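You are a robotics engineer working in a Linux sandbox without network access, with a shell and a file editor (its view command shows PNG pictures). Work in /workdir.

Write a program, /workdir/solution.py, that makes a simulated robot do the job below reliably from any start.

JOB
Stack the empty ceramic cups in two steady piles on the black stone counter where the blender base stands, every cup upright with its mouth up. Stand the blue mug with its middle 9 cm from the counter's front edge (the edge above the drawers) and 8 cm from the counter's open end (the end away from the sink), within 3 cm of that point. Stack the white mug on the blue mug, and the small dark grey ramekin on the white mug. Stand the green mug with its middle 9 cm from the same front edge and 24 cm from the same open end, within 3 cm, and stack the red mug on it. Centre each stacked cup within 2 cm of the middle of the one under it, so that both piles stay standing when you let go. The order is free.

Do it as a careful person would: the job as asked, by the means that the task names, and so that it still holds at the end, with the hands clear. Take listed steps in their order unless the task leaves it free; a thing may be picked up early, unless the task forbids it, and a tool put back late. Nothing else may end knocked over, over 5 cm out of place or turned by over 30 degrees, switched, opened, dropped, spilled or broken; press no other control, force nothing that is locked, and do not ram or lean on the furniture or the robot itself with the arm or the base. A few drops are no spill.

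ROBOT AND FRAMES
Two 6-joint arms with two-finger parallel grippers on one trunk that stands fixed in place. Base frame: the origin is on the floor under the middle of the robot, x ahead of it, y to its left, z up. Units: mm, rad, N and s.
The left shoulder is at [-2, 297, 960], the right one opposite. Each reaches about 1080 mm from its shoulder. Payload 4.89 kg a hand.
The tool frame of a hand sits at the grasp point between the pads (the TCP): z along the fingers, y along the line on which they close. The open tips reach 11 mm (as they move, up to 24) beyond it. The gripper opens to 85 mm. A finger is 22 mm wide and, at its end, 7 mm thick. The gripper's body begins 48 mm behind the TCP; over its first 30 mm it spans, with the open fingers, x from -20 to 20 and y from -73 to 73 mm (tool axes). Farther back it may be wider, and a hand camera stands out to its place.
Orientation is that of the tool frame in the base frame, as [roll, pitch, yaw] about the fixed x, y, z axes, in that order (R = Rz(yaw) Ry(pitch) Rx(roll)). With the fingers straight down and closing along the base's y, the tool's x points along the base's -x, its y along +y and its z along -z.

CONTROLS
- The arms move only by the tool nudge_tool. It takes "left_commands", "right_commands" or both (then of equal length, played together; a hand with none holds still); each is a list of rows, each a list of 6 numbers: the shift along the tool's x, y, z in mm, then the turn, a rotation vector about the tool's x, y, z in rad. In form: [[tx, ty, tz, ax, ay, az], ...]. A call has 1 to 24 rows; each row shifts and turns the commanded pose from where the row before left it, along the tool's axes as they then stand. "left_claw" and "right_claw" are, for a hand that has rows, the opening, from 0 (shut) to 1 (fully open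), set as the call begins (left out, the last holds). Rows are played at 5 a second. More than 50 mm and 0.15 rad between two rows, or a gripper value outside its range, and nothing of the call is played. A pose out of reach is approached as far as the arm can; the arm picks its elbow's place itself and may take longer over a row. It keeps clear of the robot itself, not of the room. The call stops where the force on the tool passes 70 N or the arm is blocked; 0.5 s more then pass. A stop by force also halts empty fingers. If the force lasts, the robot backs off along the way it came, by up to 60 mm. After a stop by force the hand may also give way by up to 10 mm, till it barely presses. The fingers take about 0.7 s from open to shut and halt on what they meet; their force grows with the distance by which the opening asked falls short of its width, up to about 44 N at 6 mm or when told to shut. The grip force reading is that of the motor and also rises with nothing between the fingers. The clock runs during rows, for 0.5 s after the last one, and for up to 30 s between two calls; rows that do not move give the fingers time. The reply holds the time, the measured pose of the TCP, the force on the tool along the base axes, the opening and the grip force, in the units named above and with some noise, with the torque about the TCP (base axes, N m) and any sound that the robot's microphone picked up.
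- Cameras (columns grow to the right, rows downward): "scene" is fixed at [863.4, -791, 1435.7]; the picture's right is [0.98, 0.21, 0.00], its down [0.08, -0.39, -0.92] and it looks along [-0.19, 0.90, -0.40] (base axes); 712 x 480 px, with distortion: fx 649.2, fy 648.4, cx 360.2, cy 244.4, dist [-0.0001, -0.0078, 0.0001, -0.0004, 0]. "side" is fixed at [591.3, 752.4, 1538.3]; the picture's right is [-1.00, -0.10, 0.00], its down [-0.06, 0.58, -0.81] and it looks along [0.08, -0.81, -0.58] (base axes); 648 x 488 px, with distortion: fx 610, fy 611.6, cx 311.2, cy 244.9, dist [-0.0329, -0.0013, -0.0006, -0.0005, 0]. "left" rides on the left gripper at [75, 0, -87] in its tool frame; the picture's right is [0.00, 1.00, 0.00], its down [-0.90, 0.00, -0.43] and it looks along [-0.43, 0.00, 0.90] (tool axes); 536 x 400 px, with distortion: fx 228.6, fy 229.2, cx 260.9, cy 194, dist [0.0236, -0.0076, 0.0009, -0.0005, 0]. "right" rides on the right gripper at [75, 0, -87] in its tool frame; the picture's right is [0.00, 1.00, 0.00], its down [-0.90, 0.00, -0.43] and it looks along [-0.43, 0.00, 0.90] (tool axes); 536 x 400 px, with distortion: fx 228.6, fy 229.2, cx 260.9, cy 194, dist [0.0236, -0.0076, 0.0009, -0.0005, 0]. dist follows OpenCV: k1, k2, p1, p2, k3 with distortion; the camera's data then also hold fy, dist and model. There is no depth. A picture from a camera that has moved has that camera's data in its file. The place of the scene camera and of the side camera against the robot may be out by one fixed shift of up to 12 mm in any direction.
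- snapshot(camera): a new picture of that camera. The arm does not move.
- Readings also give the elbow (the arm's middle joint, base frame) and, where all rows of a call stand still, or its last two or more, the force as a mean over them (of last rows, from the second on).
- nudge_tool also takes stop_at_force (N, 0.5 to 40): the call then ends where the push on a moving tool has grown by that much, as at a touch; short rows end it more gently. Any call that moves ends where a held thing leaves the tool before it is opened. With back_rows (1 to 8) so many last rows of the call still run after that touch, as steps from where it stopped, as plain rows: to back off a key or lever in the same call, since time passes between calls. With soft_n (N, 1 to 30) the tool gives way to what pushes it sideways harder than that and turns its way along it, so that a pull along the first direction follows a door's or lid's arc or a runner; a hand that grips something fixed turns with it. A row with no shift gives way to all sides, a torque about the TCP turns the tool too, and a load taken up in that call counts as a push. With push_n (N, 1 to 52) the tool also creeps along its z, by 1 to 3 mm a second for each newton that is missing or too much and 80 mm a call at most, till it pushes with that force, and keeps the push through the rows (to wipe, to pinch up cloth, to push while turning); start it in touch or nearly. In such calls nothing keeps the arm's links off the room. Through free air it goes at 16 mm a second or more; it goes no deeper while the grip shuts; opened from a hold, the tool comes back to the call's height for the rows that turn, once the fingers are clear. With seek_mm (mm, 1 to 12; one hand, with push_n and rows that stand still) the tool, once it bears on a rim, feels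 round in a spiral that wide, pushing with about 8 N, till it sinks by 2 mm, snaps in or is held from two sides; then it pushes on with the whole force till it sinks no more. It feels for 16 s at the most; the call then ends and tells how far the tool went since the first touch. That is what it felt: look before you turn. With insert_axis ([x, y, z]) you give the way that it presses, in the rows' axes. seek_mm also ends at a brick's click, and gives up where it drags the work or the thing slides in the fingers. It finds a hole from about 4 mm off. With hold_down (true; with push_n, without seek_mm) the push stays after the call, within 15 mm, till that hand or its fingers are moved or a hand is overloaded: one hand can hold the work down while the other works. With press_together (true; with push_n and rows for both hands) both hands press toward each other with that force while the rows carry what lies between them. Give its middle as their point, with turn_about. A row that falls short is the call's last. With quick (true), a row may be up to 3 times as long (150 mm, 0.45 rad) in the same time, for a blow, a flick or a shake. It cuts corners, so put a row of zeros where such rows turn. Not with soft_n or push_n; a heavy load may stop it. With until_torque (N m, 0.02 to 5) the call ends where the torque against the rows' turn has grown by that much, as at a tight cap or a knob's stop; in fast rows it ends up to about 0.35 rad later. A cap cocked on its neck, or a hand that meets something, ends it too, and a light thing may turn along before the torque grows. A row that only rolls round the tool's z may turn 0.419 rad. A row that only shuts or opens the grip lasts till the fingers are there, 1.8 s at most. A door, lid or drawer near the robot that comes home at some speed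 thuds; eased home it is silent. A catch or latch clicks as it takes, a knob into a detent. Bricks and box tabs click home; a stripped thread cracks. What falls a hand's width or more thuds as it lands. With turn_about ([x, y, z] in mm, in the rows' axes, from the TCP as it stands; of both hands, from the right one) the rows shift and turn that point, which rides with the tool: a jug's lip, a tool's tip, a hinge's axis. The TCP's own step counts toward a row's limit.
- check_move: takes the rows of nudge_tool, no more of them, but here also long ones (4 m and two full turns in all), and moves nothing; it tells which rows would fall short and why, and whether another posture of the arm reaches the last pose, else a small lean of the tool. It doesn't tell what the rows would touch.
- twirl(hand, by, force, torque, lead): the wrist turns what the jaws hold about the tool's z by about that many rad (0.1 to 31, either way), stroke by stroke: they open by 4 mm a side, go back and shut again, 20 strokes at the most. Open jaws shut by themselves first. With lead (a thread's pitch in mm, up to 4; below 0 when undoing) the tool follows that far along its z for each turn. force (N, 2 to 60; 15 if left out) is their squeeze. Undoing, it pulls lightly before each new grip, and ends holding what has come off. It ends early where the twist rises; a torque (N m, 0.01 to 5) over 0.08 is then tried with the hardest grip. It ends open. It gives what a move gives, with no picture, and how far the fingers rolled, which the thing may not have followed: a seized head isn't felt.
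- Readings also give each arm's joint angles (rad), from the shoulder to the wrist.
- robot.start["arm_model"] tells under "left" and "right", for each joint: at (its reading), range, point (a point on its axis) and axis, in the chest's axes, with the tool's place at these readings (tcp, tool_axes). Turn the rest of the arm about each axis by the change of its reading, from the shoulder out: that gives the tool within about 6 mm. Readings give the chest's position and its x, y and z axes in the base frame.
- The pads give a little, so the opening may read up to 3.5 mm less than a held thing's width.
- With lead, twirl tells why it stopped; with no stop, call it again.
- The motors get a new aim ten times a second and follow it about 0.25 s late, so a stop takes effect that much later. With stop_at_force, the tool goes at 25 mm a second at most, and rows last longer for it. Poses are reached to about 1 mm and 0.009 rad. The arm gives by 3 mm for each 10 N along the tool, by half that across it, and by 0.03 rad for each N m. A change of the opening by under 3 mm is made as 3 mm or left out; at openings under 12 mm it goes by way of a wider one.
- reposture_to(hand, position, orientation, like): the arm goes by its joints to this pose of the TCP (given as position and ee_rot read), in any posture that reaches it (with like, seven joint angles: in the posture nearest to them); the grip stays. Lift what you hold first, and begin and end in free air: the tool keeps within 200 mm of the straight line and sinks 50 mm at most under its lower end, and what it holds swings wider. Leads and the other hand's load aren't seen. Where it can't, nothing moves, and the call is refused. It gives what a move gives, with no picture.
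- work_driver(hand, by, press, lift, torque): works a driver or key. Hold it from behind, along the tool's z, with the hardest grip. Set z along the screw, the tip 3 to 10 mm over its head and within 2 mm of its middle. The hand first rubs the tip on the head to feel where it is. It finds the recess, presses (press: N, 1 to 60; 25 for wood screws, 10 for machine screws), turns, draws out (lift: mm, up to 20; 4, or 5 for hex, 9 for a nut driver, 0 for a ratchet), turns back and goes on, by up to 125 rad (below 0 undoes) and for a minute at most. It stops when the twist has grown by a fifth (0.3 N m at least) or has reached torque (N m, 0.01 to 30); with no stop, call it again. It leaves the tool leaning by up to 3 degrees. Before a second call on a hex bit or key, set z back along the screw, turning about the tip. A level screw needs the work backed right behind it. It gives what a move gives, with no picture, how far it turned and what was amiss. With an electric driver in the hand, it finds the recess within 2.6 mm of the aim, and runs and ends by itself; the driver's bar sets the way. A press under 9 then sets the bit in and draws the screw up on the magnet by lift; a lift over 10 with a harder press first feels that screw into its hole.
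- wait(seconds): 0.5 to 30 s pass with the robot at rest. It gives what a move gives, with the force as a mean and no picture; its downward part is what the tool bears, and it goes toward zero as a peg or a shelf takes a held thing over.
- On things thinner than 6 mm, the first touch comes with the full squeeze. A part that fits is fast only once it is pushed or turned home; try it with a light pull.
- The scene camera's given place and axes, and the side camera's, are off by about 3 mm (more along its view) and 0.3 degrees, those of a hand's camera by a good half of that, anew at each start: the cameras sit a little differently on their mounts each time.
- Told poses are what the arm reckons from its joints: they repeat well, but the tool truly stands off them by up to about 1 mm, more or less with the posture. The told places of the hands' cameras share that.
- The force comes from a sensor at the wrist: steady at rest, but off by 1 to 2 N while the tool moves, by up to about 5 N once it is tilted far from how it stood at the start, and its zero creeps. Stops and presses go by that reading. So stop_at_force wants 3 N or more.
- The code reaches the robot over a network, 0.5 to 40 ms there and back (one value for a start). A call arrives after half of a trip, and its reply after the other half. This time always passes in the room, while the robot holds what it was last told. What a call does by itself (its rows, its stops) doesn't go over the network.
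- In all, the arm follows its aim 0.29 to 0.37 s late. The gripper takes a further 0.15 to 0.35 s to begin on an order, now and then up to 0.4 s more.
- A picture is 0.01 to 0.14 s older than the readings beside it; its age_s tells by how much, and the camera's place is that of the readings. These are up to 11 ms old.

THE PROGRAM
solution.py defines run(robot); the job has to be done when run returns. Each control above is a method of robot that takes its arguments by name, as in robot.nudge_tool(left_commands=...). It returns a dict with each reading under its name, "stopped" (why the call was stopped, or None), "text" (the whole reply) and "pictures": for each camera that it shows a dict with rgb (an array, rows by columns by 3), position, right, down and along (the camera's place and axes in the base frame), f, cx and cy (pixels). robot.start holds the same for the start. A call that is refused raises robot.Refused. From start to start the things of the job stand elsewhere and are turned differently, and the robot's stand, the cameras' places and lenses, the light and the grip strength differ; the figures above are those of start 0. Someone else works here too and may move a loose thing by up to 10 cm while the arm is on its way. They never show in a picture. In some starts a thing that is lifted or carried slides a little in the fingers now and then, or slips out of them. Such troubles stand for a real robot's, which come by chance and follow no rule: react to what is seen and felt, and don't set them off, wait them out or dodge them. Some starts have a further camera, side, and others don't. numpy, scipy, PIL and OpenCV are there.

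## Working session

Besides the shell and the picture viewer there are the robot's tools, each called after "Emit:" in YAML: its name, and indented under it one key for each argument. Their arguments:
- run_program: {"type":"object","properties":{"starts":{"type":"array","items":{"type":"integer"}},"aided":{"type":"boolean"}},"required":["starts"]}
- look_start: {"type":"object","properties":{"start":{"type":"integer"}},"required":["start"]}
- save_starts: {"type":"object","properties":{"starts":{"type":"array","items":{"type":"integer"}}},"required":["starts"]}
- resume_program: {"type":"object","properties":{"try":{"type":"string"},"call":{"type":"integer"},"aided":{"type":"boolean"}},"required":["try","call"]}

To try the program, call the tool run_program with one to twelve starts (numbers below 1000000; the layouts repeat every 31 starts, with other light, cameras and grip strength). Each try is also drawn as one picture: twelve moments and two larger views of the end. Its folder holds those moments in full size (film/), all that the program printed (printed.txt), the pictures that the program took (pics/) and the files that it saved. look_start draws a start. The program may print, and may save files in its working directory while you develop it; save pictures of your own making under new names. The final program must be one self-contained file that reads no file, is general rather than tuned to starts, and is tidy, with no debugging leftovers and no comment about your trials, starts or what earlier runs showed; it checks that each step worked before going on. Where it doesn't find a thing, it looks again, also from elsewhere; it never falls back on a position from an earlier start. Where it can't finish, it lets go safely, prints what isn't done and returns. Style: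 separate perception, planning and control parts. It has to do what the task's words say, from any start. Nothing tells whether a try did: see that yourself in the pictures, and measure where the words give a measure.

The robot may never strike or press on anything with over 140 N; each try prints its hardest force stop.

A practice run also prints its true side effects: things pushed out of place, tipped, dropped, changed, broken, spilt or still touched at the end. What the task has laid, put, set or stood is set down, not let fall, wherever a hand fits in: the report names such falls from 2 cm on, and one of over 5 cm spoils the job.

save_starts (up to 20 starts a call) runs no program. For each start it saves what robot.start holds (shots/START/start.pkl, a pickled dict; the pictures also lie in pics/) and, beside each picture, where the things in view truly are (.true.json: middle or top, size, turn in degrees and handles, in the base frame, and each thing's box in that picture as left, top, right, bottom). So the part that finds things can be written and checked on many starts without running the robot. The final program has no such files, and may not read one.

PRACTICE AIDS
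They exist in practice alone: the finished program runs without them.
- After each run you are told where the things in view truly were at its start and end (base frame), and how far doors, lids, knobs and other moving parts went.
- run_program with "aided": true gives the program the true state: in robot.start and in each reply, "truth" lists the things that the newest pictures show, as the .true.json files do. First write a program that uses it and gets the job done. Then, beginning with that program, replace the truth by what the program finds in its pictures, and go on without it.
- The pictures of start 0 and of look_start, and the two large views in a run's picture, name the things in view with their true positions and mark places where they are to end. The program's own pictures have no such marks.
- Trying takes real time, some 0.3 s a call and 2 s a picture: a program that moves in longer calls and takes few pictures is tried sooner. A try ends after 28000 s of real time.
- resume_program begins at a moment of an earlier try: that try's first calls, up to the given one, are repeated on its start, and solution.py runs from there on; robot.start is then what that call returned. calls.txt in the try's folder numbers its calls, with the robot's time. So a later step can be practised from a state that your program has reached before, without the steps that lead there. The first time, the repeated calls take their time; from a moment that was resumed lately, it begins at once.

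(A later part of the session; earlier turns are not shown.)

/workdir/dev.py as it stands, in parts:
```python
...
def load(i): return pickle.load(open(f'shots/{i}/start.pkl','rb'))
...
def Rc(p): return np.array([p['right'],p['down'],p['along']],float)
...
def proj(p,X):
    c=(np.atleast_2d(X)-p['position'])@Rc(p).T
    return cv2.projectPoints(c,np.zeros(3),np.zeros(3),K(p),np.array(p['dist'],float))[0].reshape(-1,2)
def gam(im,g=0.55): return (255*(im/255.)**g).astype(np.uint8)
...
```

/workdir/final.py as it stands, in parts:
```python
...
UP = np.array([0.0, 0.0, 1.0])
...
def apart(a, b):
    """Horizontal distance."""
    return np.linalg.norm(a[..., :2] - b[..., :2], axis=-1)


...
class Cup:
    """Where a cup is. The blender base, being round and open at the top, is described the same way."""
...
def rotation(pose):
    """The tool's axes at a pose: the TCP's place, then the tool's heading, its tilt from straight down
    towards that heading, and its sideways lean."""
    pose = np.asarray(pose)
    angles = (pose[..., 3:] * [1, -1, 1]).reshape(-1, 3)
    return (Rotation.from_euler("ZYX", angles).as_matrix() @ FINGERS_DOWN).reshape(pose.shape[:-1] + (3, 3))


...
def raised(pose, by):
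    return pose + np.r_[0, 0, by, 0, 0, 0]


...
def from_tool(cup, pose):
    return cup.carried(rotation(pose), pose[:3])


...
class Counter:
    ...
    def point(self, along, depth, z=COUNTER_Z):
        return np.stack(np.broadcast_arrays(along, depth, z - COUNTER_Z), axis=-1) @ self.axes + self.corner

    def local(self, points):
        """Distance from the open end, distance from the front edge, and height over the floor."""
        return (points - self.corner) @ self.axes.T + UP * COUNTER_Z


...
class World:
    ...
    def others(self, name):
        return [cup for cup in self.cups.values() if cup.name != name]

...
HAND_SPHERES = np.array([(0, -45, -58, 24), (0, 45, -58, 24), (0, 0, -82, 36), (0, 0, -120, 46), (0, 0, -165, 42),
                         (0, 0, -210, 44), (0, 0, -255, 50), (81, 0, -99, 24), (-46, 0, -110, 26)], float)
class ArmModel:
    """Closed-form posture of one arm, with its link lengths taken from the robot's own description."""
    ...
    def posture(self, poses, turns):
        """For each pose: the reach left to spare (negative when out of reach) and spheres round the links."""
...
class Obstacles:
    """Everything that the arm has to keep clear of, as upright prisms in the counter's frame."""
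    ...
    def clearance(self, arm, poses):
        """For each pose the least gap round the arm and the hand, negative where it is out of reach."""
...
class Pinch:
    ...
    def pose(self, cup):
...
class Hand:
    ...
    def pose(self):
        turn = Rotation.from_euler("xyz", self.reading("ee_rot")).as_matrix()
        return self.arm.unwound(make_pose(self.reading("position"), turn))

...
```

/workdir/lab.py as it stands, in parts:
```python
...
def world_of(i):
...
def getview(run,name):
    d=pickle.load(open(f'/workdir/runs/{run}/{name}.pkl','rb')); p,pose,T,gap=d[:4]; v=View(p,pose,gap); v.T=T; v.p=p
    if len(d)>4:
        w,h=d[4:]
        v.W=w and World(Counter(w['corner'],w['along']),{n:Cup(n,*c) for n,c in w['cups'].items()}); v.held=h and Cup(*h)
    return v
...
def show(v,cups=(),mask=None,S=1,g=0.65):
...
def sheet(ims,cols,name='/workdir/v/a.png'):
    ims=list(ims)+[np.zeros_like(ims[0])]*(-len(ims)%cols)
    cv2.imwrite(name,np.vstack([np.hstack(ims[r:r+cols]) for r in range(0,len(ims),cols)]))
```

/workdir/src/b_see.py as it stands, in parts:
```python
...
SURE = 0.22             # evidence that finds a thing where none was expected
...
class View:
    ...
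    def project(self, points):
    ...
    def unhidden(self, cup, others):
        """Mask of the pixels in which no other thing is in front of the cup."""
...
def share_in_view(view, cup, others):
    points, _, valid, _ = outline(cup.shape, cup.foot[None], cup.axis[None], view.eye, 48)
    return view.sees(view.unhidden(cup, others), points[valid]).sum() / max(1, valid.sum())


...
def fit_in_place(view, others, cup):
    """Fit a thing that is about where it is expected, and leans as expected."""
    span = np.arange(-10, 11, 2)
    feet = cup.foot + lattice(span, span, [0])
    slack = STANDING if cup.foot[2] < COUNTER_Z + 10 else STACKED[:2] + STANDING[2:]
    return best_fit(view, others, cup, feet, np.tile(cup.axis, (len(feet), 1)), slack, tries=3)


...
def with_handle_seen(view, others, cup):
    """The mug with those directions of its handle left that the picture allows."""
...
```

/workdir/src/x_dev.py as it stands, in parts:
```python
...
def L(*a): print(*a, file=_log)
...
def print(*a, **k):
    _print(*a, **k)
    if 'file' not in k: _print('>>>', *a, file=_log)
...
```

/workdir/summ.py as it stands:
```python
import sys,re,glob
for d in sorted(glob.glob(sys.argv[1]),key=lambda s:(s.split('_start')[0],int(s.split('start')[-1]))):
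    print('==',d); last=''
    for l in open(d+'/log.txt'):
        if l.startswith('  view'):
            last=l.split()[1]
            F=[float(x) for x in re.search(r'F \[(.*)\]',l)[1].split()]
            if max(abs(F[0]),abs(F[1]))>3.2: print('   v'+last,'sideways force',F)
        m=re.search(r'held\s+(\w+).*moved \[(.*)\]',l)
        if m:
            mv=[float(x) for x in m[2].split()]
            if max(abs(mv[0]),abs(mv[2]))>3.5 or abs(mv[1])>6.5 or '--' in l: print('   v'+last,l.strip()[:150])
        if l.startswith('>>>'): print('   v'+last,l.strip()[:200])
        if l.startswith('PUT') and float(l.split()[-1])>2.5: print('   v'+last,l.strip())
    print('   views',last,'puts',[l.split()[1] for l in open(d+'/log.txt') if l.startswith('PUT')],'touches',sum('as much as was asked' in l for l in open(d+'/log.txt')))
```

```bash
cd /workdir && python summ.py 'runs/008_*'; cut -c1-220 runs/008_start4/log.txt | tail -42; cat runs/008_start4/calls.txt | cut -c1-200| tail
```

```text
== runs/008_start3
   v34 >>> Setback: the green cup is not seen under the red cup.
   v52 held     ramekin 0.22 (0.65 0.59 0.76) ok [ 186.3  141.  1136.9] lean 4.2 h0 moved [-0.5 -1.1  9.2]
   v53 held     ramekin 0.25 (0.69 0.58 0.99) ok [  77.6   88.1 1124.2] lean 3.7 h0 moved [-0.   0.4 -7.6]
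   v58 >>> Done: both piles stand.
   views 58 puts ['blue', 'white', 'green', 'red', 'red', 'ramekin'] touches 6
== runs/008_start4
   v8 >>> Setback: the blue cup has been moved.
   v8 >>> Stopping: the left arm was stopped: stopped in row 7 (left hand): the arm was blocked; the commanded pose is now the measured one.
   v8 >>> Not done: these cups are not in their places: blue, white, green, red, ramekin
   views 8 puts [] touches 0
== runs/008_start5
   v40 >>> Setback: the ramekin cup has been moved.
   v49 >>> Done: both piles stand.
   views 49 puts ['blue', 'white', 'green', 'red', 'ramekin'] touches 5
== runs/008_start6
   v15 >>> Setback: the white cup has been moved.
   v38 held     red     0.36 (0.87 0.58 0.99) ok [ 243.1   96.6 1027.5] lean 5.2 h2 moved [-5.3 -1.3  3.1]
   v50 >>> Done: both piles stand.
   views 50 puts ['blue', 'white', 'green', 'red', 'ramekin'] touches 5
== runs/008_start9
   v16 >>> Setback: the white cup has been moved.
   v30 held     green   0.29 (0.73 0.61 0.96) ok [297.5 154.5 934. ] lean 7.9 h1 moved [-8.5 -0.6  8. ]
   v31 held     green   0.30 (0.75 0.61 0.90) ok [235.5  90.5 935.1] lean 3.4 h1 moved [-3.7  0.6  3. ]
   v35 >>> Setback: there is less room at the red cup than it seemed.
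   v39 held     red     0.39 (0.91 0.59 0.99) ok [355.6 410.2 936.2] lean 5.7 h2 moved [-8.7 -1.8  6.8]
   v52 >>> Done: both piles stand.
   views 52 puts ['blue', 'white', 'green', 'red', 'ramekin'] touches 5
== runs/008_start10
   v37 held     red     0.34 (0.84 0.58 0.99) ok [ 288.   148.8 1044. ] lean 4.7 h1 moved [-5.8  2.   3.8]
   v39 >>> Setback: the green cup is not seen under the red cup.
   v40 held     red     0.36 (0.85 0.60 0.96) ok [ 352.1  104.8 1030.1] lean 4.0 h1 moved [-4.6  1.2  3.3]
   v61 >>> Done: both piles stand.
   views 61 puts ['blue', 'white', 'green', 'red', 'red', 'ramekin'] touches 7
== runs/008_start11
   v15 >>> Setback: the white cup has been moved.
   v49 >>> Done: both piles stand.
   views 49 puts ['blue', 'white', 'green', 'red', 'ramekin'] touches 5
== runs/008_start12
   v21 held     white   0.36 (0.90 0.56 0.98) ok [  80.7   96.5 1028.5] lean 4.9 h3 moved [-5.6 -0.   2.4]
   v44 held     ramekin 0.33 (0.80 0.60 0.99) ok [ 59.2 514.6 927.9] lean 2.7 h0 moved [-0.4  0.3 12.2]
   v49 >>> Done: both piles stand.
   views 49 puts ['blue', 'white', 'green', 'red', 'ramekin'] touches 5
      anywhere blue    0.24 (0.72 0.51 0.99) ok [369.5 257.9 914.1] lean 0.0 h48
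      anywhere green   0.08 (0.74 0.15 0.99) -- [508.2 348.6 913.9] lean 0.0 h48
      anywhere red     0.17 (0.86 0.28 0.99) ok [353.7 397.1 912.7] lean 0.1 h48
search 
rest right 
  view 4 left t=25.1 at [  29.7  228.7 1174.6] [-14.9  29.8  -0.1] open 85.2 F [ 0.7 -0.4  0.1]
      in_place blue    0.36 (0.71 0.78 0.92) ok [367.3 256.3 913.1] lean 0.0 h3
      anywhere blender 0.29 (0.54 1.00 0.95) ok [118.2 282.  911.1] lean 0.1 h0
      anywhere green   0.48 (0.89 0.75 0.97) ok [480.2 325.1 913.8] lean 0.0 h48
      anywhere red     0.43 (0.89 0.68 0.97) ok [351.2 395.6 913.3] lean 0.1 h48
rest left 
  view 5 right t=38.2 at [ 507.1  223.7 1140.1] [60.2 30.4 -0.3] open 85.2 F [-0.4  0.3  1. ]
      in_place blue    0.57 (0.82 1.00 0.95) ok [372.3 257.6 914.1] lean 0.0 h1
      in_place blender 0.16 (0.63 0.44 1.00) ok [120.2 280.6 912.3] lean 0.1 h0
      in_place red     0.57 (0.89 0.90 1.00) ok [356.3 396.9 913.8] lean 0.0 h6
      anywhere green   0.53 (0.78 1.00 0.98) ok [486.1 327.8 913.7] lean 0.1 h48
      anywhere ramekin 0.33 (0.58 1.00 1.00) ok [ 71.5 535.6 912.1] lean 0.1 h0
      stacked  ramekin 0.01 (0.29 0.24 0.70) -- [ 413.1   96.5 1006.3] lean 23.0 h0
rest right 
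  view 6 left t=52.0 at [ -19.7  483.7 1110.7] [-14.8  29.8  -0. ] open 85.2 F [ 0.7 -0.3 -0.3]
      in_place red     0.48 (0.75 0.96 0.99) ok [351.6 396.5 913.6] lean 0.1 h6
      anywhere ramekin 0.48 (0.73 1.00 1.00) ok [ 69.8 534.5 913.2] lean 0.0 h0
      stacked  ramekin 0.00 (0.00 0.00 0.00) -- [ 413.2   92.4 1006. ] lean 0.0 h0
take blue Pinch(side='left', heading=np.float64(5.061454830783556), tilt=np.float64(0.4886921905584123), flank=-1)
rest right 
  view 7 left t=60.8 at [ 383.2  290.8 1071.3] [-70.2  28.1  -0. ] open 50.3 F [-0.1 -0.1  0.3]
      in_place blue    0.65 (0.90 1.00 0.99) ok [368.  257.4 913.7] lean 0.1 h1
      in_place white   0.56 (0.92 0.88 0.78) ok [411.7  92.5 913.7] lean 0.3 h2
      in_place red     0.33 (0.97 0.45 0.92) ok [352.3 396.7 913.7] lean 0.1 h5
      in_place green   0.38 (0.73 0.80 0.99) ok [482.  327.  913.9] lean 0.1 h2
  view 8 left t=63.9 at [ 381.9  289.7 1040.9] [-70.2  28.1  -0. ] open 50.3 F [-0.4  0.2  0.2]
      in_place blue    0.00 (0.00 0.00 0.00) -- [368.  257.4 913.7] lean 0.1 h1
      anywhere blue    0.44 (0.86 0.72 0.93) ok [314.1 234.8 913.6] lean 0.3 h48
      in_place white   0.37 (0.90 0.56 0.89) ok [412.2  91.  913.4] lean 0.2 h3
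      in_place red     0.28 (0.90 0.43 0.97) ok [352.  396.3 913.8] lean 0.1 h5
      in_place green   0.34 (0.87 0.54 0.98) ok [481.7 326.8 913.8] lean 0.1 h2
>>> Setback: the blue cup has been moved.
recover 
rise 
   stopped: stopped in row 7 (left hand): the arm was blocked; the commanded pose is now the measured one [ 381.9  289.5 1083.4] F [ 0.   0.3 -0.3] open 50.3
>>> Stopping: the left arm was stopped: stopped in row 7 (left hand): the arm was blocked; the commanded pose is now the measured one.
>>> Not done: these cups are not in their places: blue, white, green, red, ramekin
15 44.0 s nudge_tool
16 47.5 s nudge_tool
17 52.0 s nudge_tool
18 52.0 s snapshot
19 57.2 s nudge_tool
20 60.8 s nudge_tool
21 60.8 s snapshot
22 63.9 s nudge_tool
23 63.9 s snapshot
24 66.7 s nudge_tool
```

View /workdir/runs/008_start4/film.png

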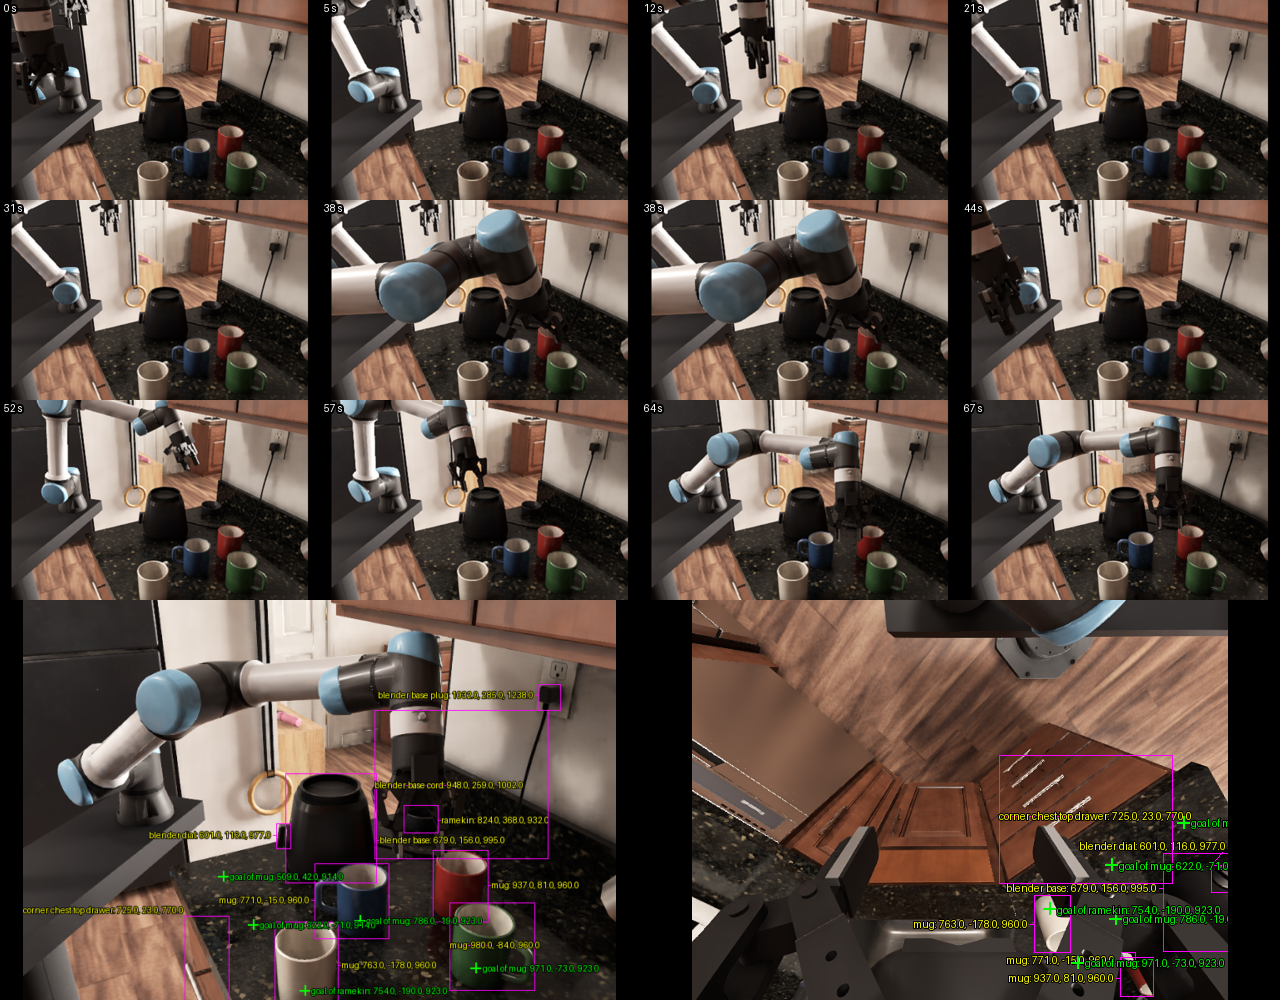

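```bash
cd /workdir && cat > t10.py <<'EOF'
exec(open('lab.py').read())
S=pickle.load(open('shots/4/start.pkl','rb')); arm=ArmModel(S,'left')
v=getview('008_start4','v008'); W=v.W; T=world_of(4)
print('corner est in true frame',T.counter.local(W.counter.corner))
for dz in (0,30,42,50,60,75):
    p=raised(v.pose,dz)[None]; sp,L,R=arm.posture(p,rotation(p))
    print(dz,sp,Obstacles(World(W.counter)).clearance(arm,p))
    if dz==42: print(np.c_[T.counter.local(L[0]),R][:4])
print(W.counter.local(v.pose[:3]),v.pose)
EOF
python t10.py; cat dev.py | head -60; ls runs/008_start4/film
```

```text
corner est in true frame [  2.16   5.79 914.  ]
0 [28.16] [52.11]
30 [17.48] [22.11]
42 [12.93] [10.11]
[[ 238.87  320.87 1282.05   42.  ]
 [ 197.6   296.6  1267.65   48.  ]
 [ 166.16  350.03 1267.65   44.  ]
 [ 128.15  414.64 1267.65   50.  ]]
50 [9.81] [2.11]
60 [5.81] [-7.89]
75 [-0.37] [-100.37]
[ 381.9   289.68 1040.9 ] [ 870.3   -25.8  1040.9    -1.22    0.49   -0.  ]
import json,pickle,glob,numpy as np,cv2
U=np.array([1,-1,0])/2**.5; V=np.array([1,1,0])/2**.5
def load(i): return pickle.load(open(f'shots/{i}/start.pkl','rb'))
def truth(i):
    T={}
    for f in glob.glob(f'shots/{i}/pics/*.true.json'):
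        for t in json.load(open(f))['things']:
            T[(t['name'],tuple(t.get('centre',t.get('top'))))]=t
    return list(T.values())
def corner(i):
    c=[t for t in truth(i) if t['name']=='left counter'][0]['top']
    return np.array([c[0]-367.4,c[1]-42.6,0])
def K(p): return np.array([[p['f'],0,p['cx']],[0,p['fy'],p['cy']],[0,0,1]])
def Rc(p): return np.array([p['right'],p['down'],p['along']],float)
def ray(p,px):
    n=cv2.undistortPoints(np.array(px,float).reshape(-1,1,2),K(p),np.array(p['dist'],float)).reshape(-1,2)
    d=np.c_[n,np.ones(len(n))]@Rc(p); return d/np.linalg.norm(d,axis=1)[:,None]
def proj(p,X):
    c=(np.atleast_2d(X)-p['position'])@Rc(p).T
    return cv2.projectPoints(c,np.zeros(3),np.zeros(3),K(p),np.array(p['dist'],float))[0].reshape(-1,2)
def gam(im,g=0.55): return (255*(im/255.)**g).astype(np.uint8)
def axis_of(t):
    a=np.radians(t['yaw']); c=np.array(t['centre'][:2],float)
    if t['name']!='mug': return c
    return c+np.array([[np.cos(a),-np.sin(a)],[np.sin(a),np.cos(a)]])@[-1.6,14.7]
def tri(rays):
    A=sum(np.eye(3)-np.outer(d,d) for o,d in rays); b=sum((np.eye(3)-np.outer(d,d))@o for o,d in rays)
    return np.linalg.solve(A,b)
def circ(c,r,z,n=90):
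    a=np.linspace(0,2*np.pi,n); return np.c_[c[0]+r*np.cos(a),c[1]+r*np.sin(a),np.full(n,z)]
def crop(p,centre,half,S,curves=(),g=0.55):
    q=proj(p,centre)[0]; x0,y0=int(q[0]-half),int(q[1]-half)
    M=np.array([[S,0,-x0*S],[0,S,-y0*S]],float)
    im=cv2.warpAffine(gam(p['rgb'][:,:,::-1],g),M,(int(2*half*S),)*2,flags=cv2.INTER_CUBIC)
    for X,col in curves:
        for w in (proj(p,X)-[x0,y0])*S: cv2.circle(im,(int(round(w[0])),int(round(w[1]))),1,col,-1)
    return im
00_0s.png
01_5s.png
02_12s.png
03_21s.png
04_31s.png
05_38s.png
06_38s.png
07_44s.png
08_52s.png
09_57s.png
10_64s.png
11_67s.png
```

```bash
cd /workdir && cat > t10.py <<'EOF'
exec(open('lab.py').read())
S=pickle.load(open('shots/4/start.pkl','rb')); arm=ArmModel(S,'left'); P=S['pictures']['scene']
print(vars(arm))
v=getview('008_start4','v008'); T=world_of(4)
im=cv2.imread('runs/008_start4/film/11_67s.png'); print(im.shape,P['rgb'].shape)
k=3; im=gam(cv2.resize(im,None,fx=k,fy=k,interpolation=cv2.INTER_CUBIC),0.6)
p=raised(v.pose,42.5)[None]; R=rotation(p); sp,L,r=arm.posture(p,R)
C=np.vstack([L[0],p[0,:3]+HAND_SPHERES[:,:3]@R[0].T]); r=np.r_[r,HAND_SPHERES[:,3]]
for c,rr in zip(C,r):
    q=proj(P,c)[0]*k; d=(c-P['position'])@Rc(P)[2]; cv2.circle(im,tuple(q.astype(int)),int(rr/d*P['f']*k),(0,255,255),1)
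for u in np.arange(15,800,20):
    for vv,col in ((320,(0,255,0)),(605,(255,255,0))):
        q=proj(P,T.counter.point(u,vv,1368))[0]*k; cv2.circle(im,tuple(q.astype(int)),2,col,-1)
cv2.imwrite('v/a.png',im[:900,600:])
EOF
python t10.py
```

```text
{'base': array([ 59.9, 419.8, 959.9]), 'shoulder_offset': np.float64(-138.01214), 'forearm_offset': np.float64(-6.997439999999979), 'wrist_offset': np.float64(-133.95215000000002), 'upper_arm': np.float64(424.9768931490342), 'forearm': np.float64(391.98604566999575), 'wrist_link': np.float64(99.98902000000001), 'tool_length': np.float64(242.01971999999992), 'twist_limit': 3.05433}
(400, 640, 3) (480, 712, 3)
```

View /workdir/v/a.png

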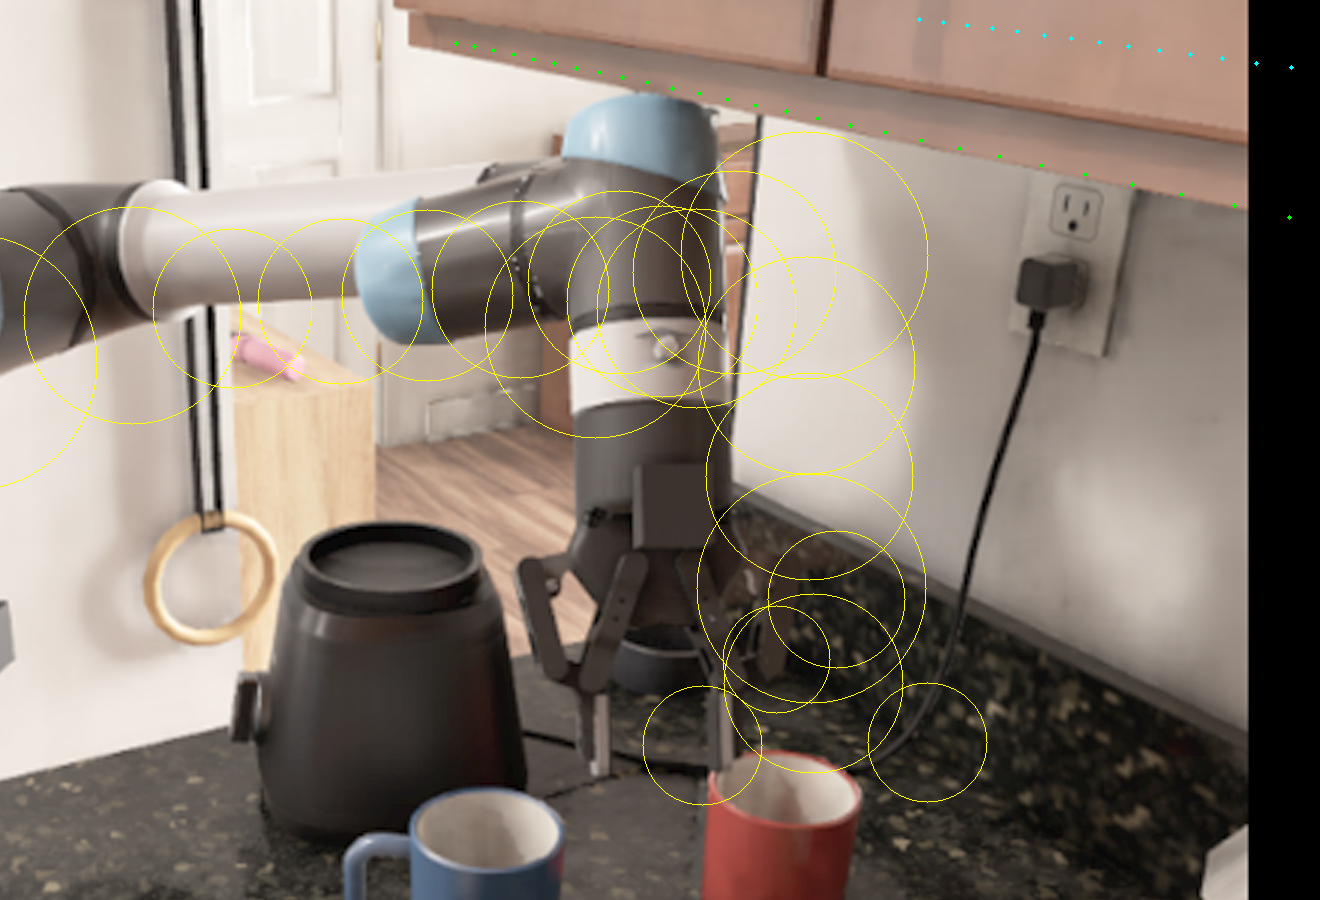

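```bash
cd /workdir && sed -i 's/^k=3; im=gam/im=cv2.resize(im[:,23:23+593],(712,480),interpolation=cv2.INTER_CUBIC); k=3; im=gam/' t10.py && sed -i 's/im\[:900,600:\]/im[:1000,700:]/' t10.py && python t10.py; ls shots/4/pics; python - <<'EOF'
import pickle
for i in range(20):
    S=pickle.load(open(f'/workdir/shots/{i}/start.pkl','rb')); print(i,list(S['pictures']),end='; ')
EOF
```

```text
{'base': array([ 59.9, 419.8, 959.9]), 'shoulder_offset': np.float64(-138.01214), 'forearm_offset': np.float64(-6.997439999999979), 'wrist_offset': np.float64(-133.95215000000002), 'upper_arm': np.float64(424.9768931490342), 'forearm': np.float64(391.98604566999575), 'wrist_link': np.float64(99.98902000000001), 'tool_length': np.float64(242.01971999999992), 'twist_limit': 3.05433}
(400, 640, 3) (480, 712, 3)
000_left.json
000_left.png
000_left.true.json
000_right.json
000_right.png
000_right.true.json
000_scene.json
000_scene.png
000_scene.true.json
000_side.json
000_side.png
000_side.true.json
0 ['scene', 'right', 'left', 'side']; 1 ['scene', 'right', 'left', 'side']; 2 ['scene', 'right', 'left', 'side']; 3 ['scene', 'right', 'left', 'side']; 4 ['scene', 'right', 'left', 'side']; 5 ['scene', 'right', 'left', 'side']; 6 ['scene', 'right', 'left', 'side']; 7 ['scene', 'right', 'left', 'side']; 8 ['scene', 'right', 'left', 'side']; 9 ['scene', 'right', 'left', 'side']; 10 ['scene', 'right', 'left', 'side']; 11 ['scene', 'right', 'left', 'side']; 12 ['scene', 'right', 'left', 'side']; 13 ['scene', 'right', 'left', 'side']; 14 ['scene', 'right', 'left', 'side']; 15 ['scene', 'right', 'left', 'side']; 16 ['scene', 'right', 'left', 'side']; 17 ['scene', 'right', 'left', 'side']; 18 ['scene', 'right', 'left', 'side']; 19 ['scene', 'right', 'left', 'side']; 
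```

View /workdir/v/a.png

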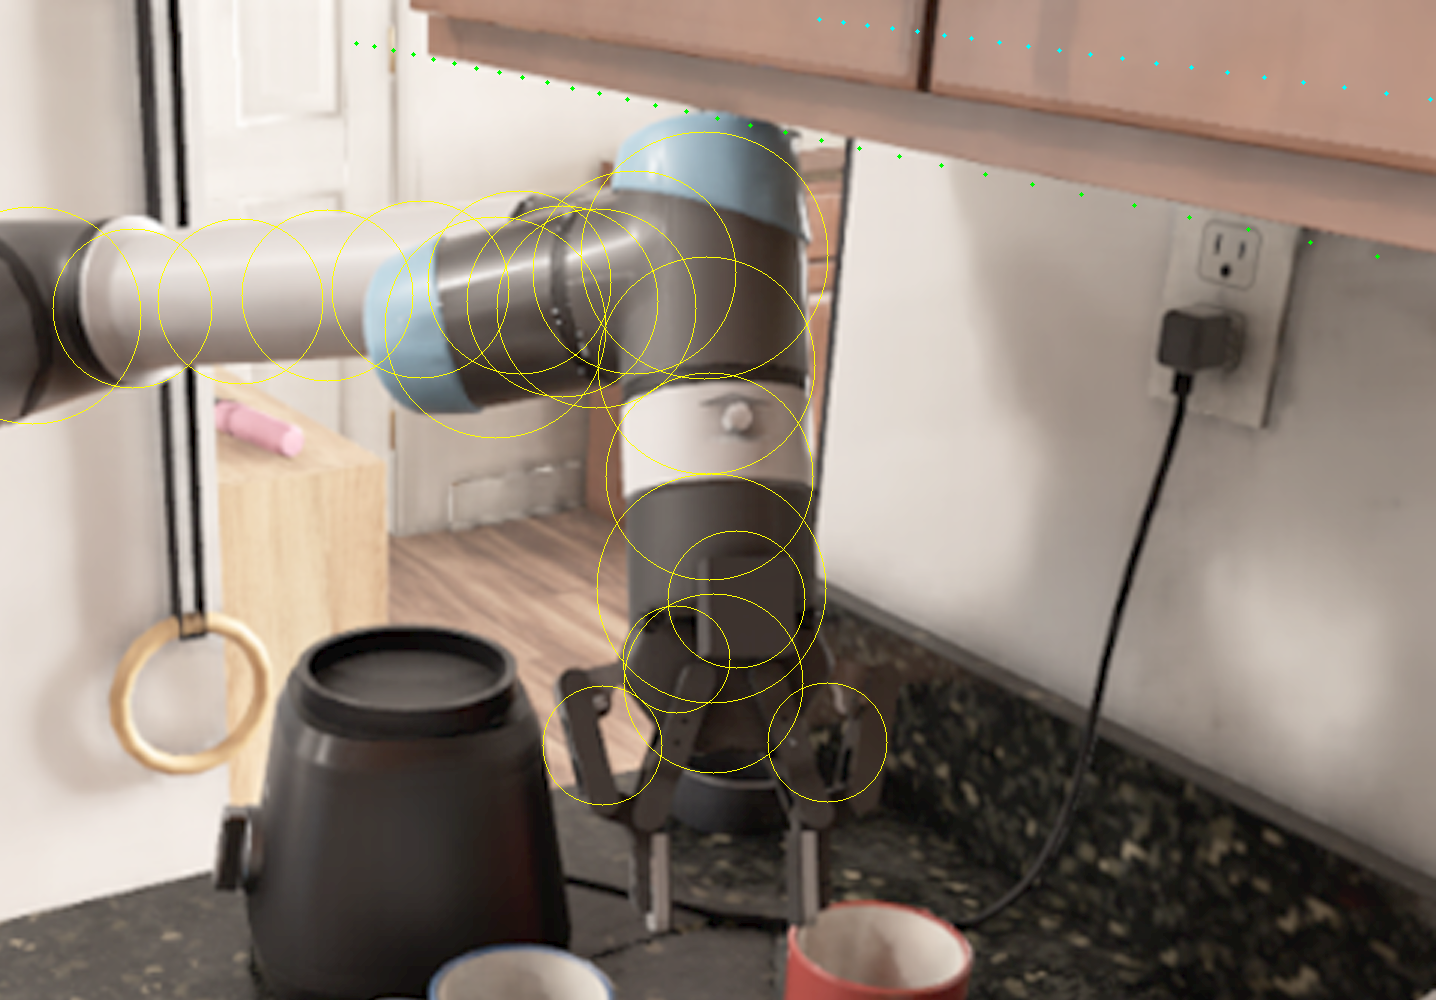

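```bash
cd /workdir && cut -c1-170 runs/008_start3/log.txt | awk '/view 31 /{f=1} /view 36 /{f=0} f'; cut -c1-170 runs/008_start10/log.txt | awk '/view 36 /{f=1} /view 41 /{f=0} f'; cat > t10.py <<'EOF'
exec(open('lab.py').read())
ims=[]
for r,n in (('008_start3',33),('008_start3',34),('008_start10',38),('008_start10',39)):
    v=getview(r,f'v{n:03}'); h=from_tool(v.held,v.pose); g=v.W.cups['green']
    ims.append(show(v,[h,g],mask=v.unhidden(g,v.W.others('green')+[h])&v.clear,S=1.4))
sheet(ims,2)
EOF
python t10.py
```

```text
  view 31 right t=201.7 at [372.1 429.5 996.9] [29.9 28.1 -0. ] open 50.3 F [-0.1  1.   1.1]
      in_place red     0.46 (0.86 0.75 1.00) ok [338.2 439.3 914.4] lean 0.4 h1
  view 32 right t=206.8 at [ 371.8  429.2 1020.7] [30.  28.  -0.3] open 8.9 F [-0.1  1.4 -2.5]
      held     red     0.37 (0.90 0.57 1.00) ok [338.6 440.2 937.8] lean 1.3 h1 moved [-1.   0.1  0.3]
carry Move(name='red', onto='green', spot=None) 
  view 33 right t=220.2 at [ 262.2  123.8 1133.3] [-76.   28.7   0.6] open 8.9 F [ 0.2 -0.6 -2.8]
      held     red     0.39 (0.92 0.58 0.99) ok [ 282.4  154.7 1050.9] lean 0.2 h1 moved [ 1.2  0.8 -0.6]
      in_place green   0.47 (0.89 0.73 0.88) ok [236.5  93.9 913.9] lean 0.4 h1
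seat Move(name='red', onto='green', spot=None) 
  view 34 right t=224.4 at [ 209.5   70.4 1110.4] [-101.3   28.5    1. ] open 8.9 F [-0.6 -0.6 -2.9]
      held     red     0.35 (0.86 0.58 0.99) ok [ 240.9   90.3 1028.2] lean 0.4 h1 moved [ 0.  -0.3  0. ]
      in_place white   0.05 (0.57 0.23 0.57) -- [  82.    91.5 1005.2] lean 0.2 h2
      anywhere white   0.00 (0.00 0.00 0.00) -- [ 80.1  89.8 914. ] lean 0.0 h48
      in_place green   0.07 (0.58 0.34 0.56) -- [236.4  93.6 914.8] lean 0.4 h1
      anywhere green   0.08 (0.60 0.34 0.56) ok [236.5  93.5 915. ] lean 0.1 h48
      in_place green   0.07 (0.58 0.34 0.56) -- [236.4  93.6 914.8] lean 0.4 h1
>>> Setback: the green cup is not seen under the red cup.
recover 
get_rid_of_load 
carry Move(name='red', onto=None, spot=array([ 716.4, -132.7,  914. ])) 
  view 35 right t=229.9 at [ 312.3   89.7 1111.5] [-103.2   28.9    0.7] open 8.9 F [-0.5 -0.9 -2.9]
      held     red     0.32 (0.79 0.59 0.98) ok [ 344.4  107.5 1029.2] lean 0.1 h1 moved [-0.2 -0.   0. ]
      in_place green   0.43 (0.90 0.67 0.91) ok [236.9  93.  914.1] lean 0.3 h1
seat Move(name='red', onto=None, spot=array([ 716.4, -132.7,  914. ])) 
  view 36 left t=212.7 at [ 375.3  391.  1021.6] [29.9 28.1  0.2] open 8.8 F [-1.6 -0.1 -3.4]
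      held     red     0.34 (0.86 0.56 0.99) ok [345.  401.1 938.6] lean 1.1 h1 moved [-0.8 -3.   1. ]
carry Move(name='red', onto='green', spot=None) 
  view 37 left t=224.0 at [ 268.1  118.6 1127.1] [-61.7  29.2   0.8] open 8.3 F [ 1.9 -0.4 -2.6]
      held     red     0.34 (0.84 0.58 0.99) ok [ 288.   148.8 1044. ] lean 4.7 h1 moved [-5.8  2.   3.8]
      in_place green   0.43 (0.76 0.88 0.78) ok [243.5  90.9 914.9] lean 0.1 h1
seat Move(name='red', onto='green', spot=None) 
  view 38 left t=228.4 at [ 214.4   67.2 1112.3] [-86.7  24.2   0.7] open 8.3 F [ 2.4 -0.4 -2.5]
      held     red     0.32 (0.80 0.58 0.94) ok [ 239.9   90.8 1028.6] lean 0.3 h1 moved [-0.2  0.   0.1]
      in_place green   0.14 (0.81 0.25 0.98) ok [242.5  91.2 914.8] lean 0.1 h1
      in_place green   0.14 (0.81 0.25 0.98) ok [242.5  91.2 914.8] lean 0.1 h1
   offset [-2.29, 1.46, 21.84] lean 0.3
   steered [0.21, -0.04, 5.38]
   stopped: stopped in row 12 (left hand): the force on the tool changed by as much as was asked; the commanded pose now lies on the row's line, as far along as t [ 216.5
  view 39 left t=235.4 at [ 216.5   67.5 1087.3] [-86.9  24.6   1.3] open 8.3 F [ 1.3  0.2 -1.1]
      held     red     0.30 (0.76 0.59 0.97) ok [ 242.8   90.8 1004.4] lean 0.6 h1 moved [-0.4 -0.5 -0.3]
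      in_place green   0.14 (0.95 0.19 0.98) -- [242.6  91.6 914.7] lean 0.1 h1
>>> Setback: the green cup is not seen under the red cup.
recover 
get_rid_of_load 
carry Move(name='red', onto=None, spot=array([748.8, -96.6, 914. ])) 
  view 40 left t=240.1 at [ 320.9   83.9 1114. ] [-87.   24.4   1.5] open 7.7 F [ 2.  -0.1 -2.2]
      held     red     0.36 (0.85 0.60 0.96) ok [ 352.1  104.8 1030.1] lean 4.0 h1 moved [-4.6  1.2  3.3]
      in_place green   0.22 (0.73 0.54 0.70) ok [243.2  91.8 915.9] lean 0.1 h1
seat Move(name='red', onto=None, spot=array([748.8, -96.6, 914. ])) 
```

View /workdir/v/a.png

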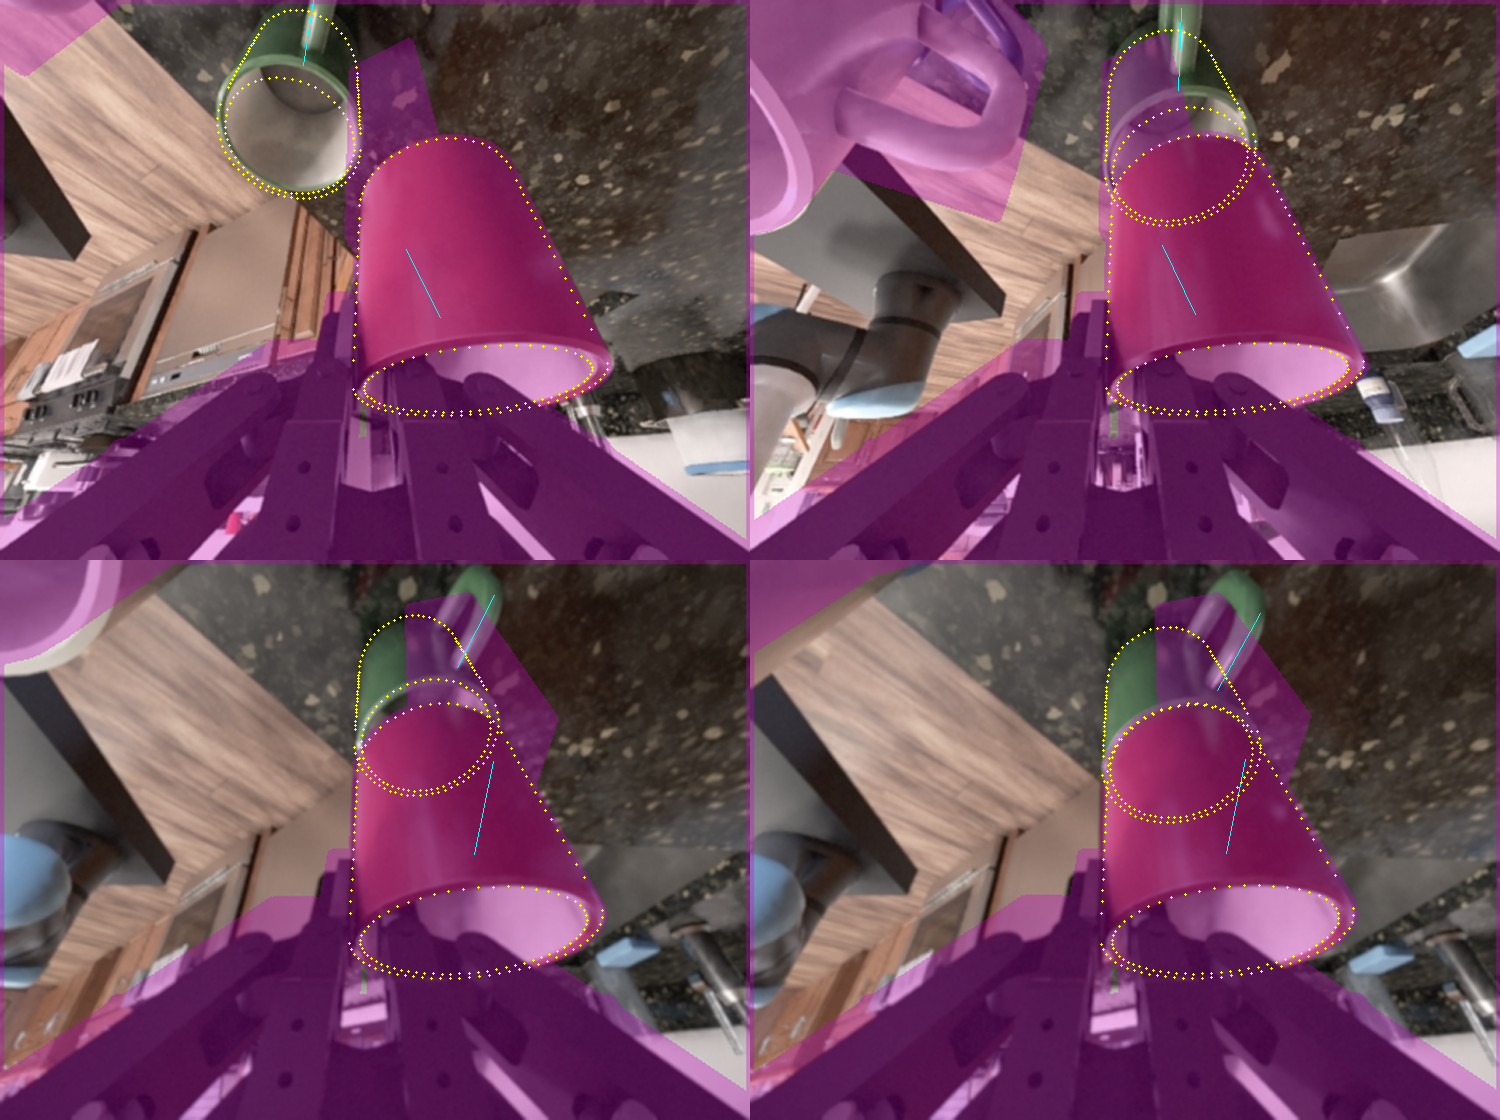

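```bash
cd /workdir && cat > mkh.py <<'EOF'
# dataset for handle estimation: (view, fitted cup, others, true handle)
exec(open('lab.py').read())
D=[]
for d in sorted(glob.glob('runs/00[6-9]_*')+glob.glob('runs/01*_start*')):
    i=int(d.split('start')[1])%31
    if i>19 or d.endswith('006_start1'): continue
    T=world_of(i)
    for f in sorted(glob.glob(d+'/v*.pkl'))[2:]:
        v=getview(d[5:],os.path.basename(f)[:-4])
        W=v.W
        for n in ('white','blue','green','red'):
            if v.held and v.held.name==n: continue
            c=T.cups[n]
            if n in W.cups and apart(W.cups[n].foot,c.foot)>12: continue
            others=W.others(n)+([from_tool(v.held,v.pose)] if v.held else [])
            if share_in_view(v,c,others)<.3 or np.linalg.norm(c.rim-v.eye)>600: continue
            fit=fit_in_place(v,others,c)
            if fit.evidence>SURE: D.append((f,n,fit.cup.foot,fit.cup.axis,[(o.name,o.foot,o.axis,o.handles) for o in others],c.handles[0]))
pickle.dump(D,open('v/handles.pkl','wb')); print(len(D))
EOF
time python mkh.py
cat > t11.py <<'EOF'
exec(open('lab.py').read())
D=pickle.load(open('v/handles.pkl','rb')); cache={}; bad=[]; sizes={}; N={}
for f,n,foot,axis,oth,h in D:
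    if f not in cache: cache={f:getview(f.split('/')[1],os.path.basename(f)[:-4])}
    v=cache[f]; others=[Cup(*o) for o in oth]; c=with_handle_seen(v,others,Cup(n,foot,axis))
    err=np.degrees(np.arccos(np.clip((c.handles@h).max(),-1,1)))
    sizes.setdefault(n,[]).append(len(c.handles))
    if err>12: bad.append((f,n,round(err),len(c.handles),round(np.linalg.norm(c.rim-v.eye)),v,c))
for b in bad: print(*b[:5])
print(len(bad),len(D),{n:(len(s),np.mean(np.array(s)<=5).round(2)) for n,s in sizes.items()})
ims=[]
for b in bad[:int(sys.argv[1]) if len(sys.argv)>1 else 12]:
    v,c=b[5:]; q=v.project(c.rim-30*UP); im=show(v,[c],S=2); M=np.float32([[1,0,180-2*q[0]],[0,1,180-2*q[1]]]); ims.append(cv2.warpAffine(im,M,(360,360)))
if ims: sheet(ims,4)
EOF
python t11.py 16
```

```text
463
runs/006_start0/v010.pkl green 146 2 175
runs/006_start0/v013.pkl green 146 1 145
runs/007_start1/v004.pkl blue 38 24 460
runs/007_start1/v006.pkl red 136 6 324
runs/007_start1/v008.pkl blue 158 1 166
runs/007_start1/v010.pkl blue 158 1 117
runs/007_start1/v032.pkl red 136 1 166
runs/007_start1/v033.pkl red 136 1 137
runs/007_start1/v034.pkl red 136 1 119
runs/007_start2/v004.pkl blue 38 24 456
runs/007_start7/v008.pkl blue 156 2 140
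runs/007_start7/v009.pkl blue 156 2 118
runs/007_start8/v008.pkl red 173 1 212
runs/007_start8/v009.pkl red 166 2 198
runs/007_start8/v011.pkl red 166 2 188
runs/007_start8/v034.pkl red 151 1 119
runs/008_start10/v033.pkl red 143 1 158
runs/008_start10/v034.pkl red 143 3 138
runs/008_start10/v035.pkl red 143 3 119
runs/008_start11/v033.pkl red 143 2 154
runs/008_start11/v034.pkl red 143 2 138
runs/008_start12/v009.pkl blue 168 1 142
runs/008_start12/v010.pkl blue 168 1 119
runs/008_start3/v004.pkl blue 38 24 455
runs/008_start3/v007.pkl blue 158 1 117
runs/008_start3/v029.pkl red 158 1 158
runs/008_start3/v030.pkl red 158 1 137
runs/008_start3/v031.pkl red 158 1 118
runs/008_start4/v007.pkl white 68 3 296
runs/008_start4/v008.pkl white 53 6 285
runs/008_start5/v004.pkl blue 46 23 457
runs/008_start5/v004.pkl green 19 34 587
runs/008_start5/v008.pkl blue 158 1 117
runs/008_start9/v004.pkl red 143 2 268
runs/008_start9/v006.pkl blue 38 24 453
runs/008_start9/v037.pkl red 136 1 138
36 463 {'white': (67, np.float64(0.55)), 'blue': (82, np.float64(0.6)), 'green': (155, np.float64(0.46)), 'red': (159, np.float64(0.25))}
real	0m56.634s
user	0m54.805s
sys	0m0.964s
```

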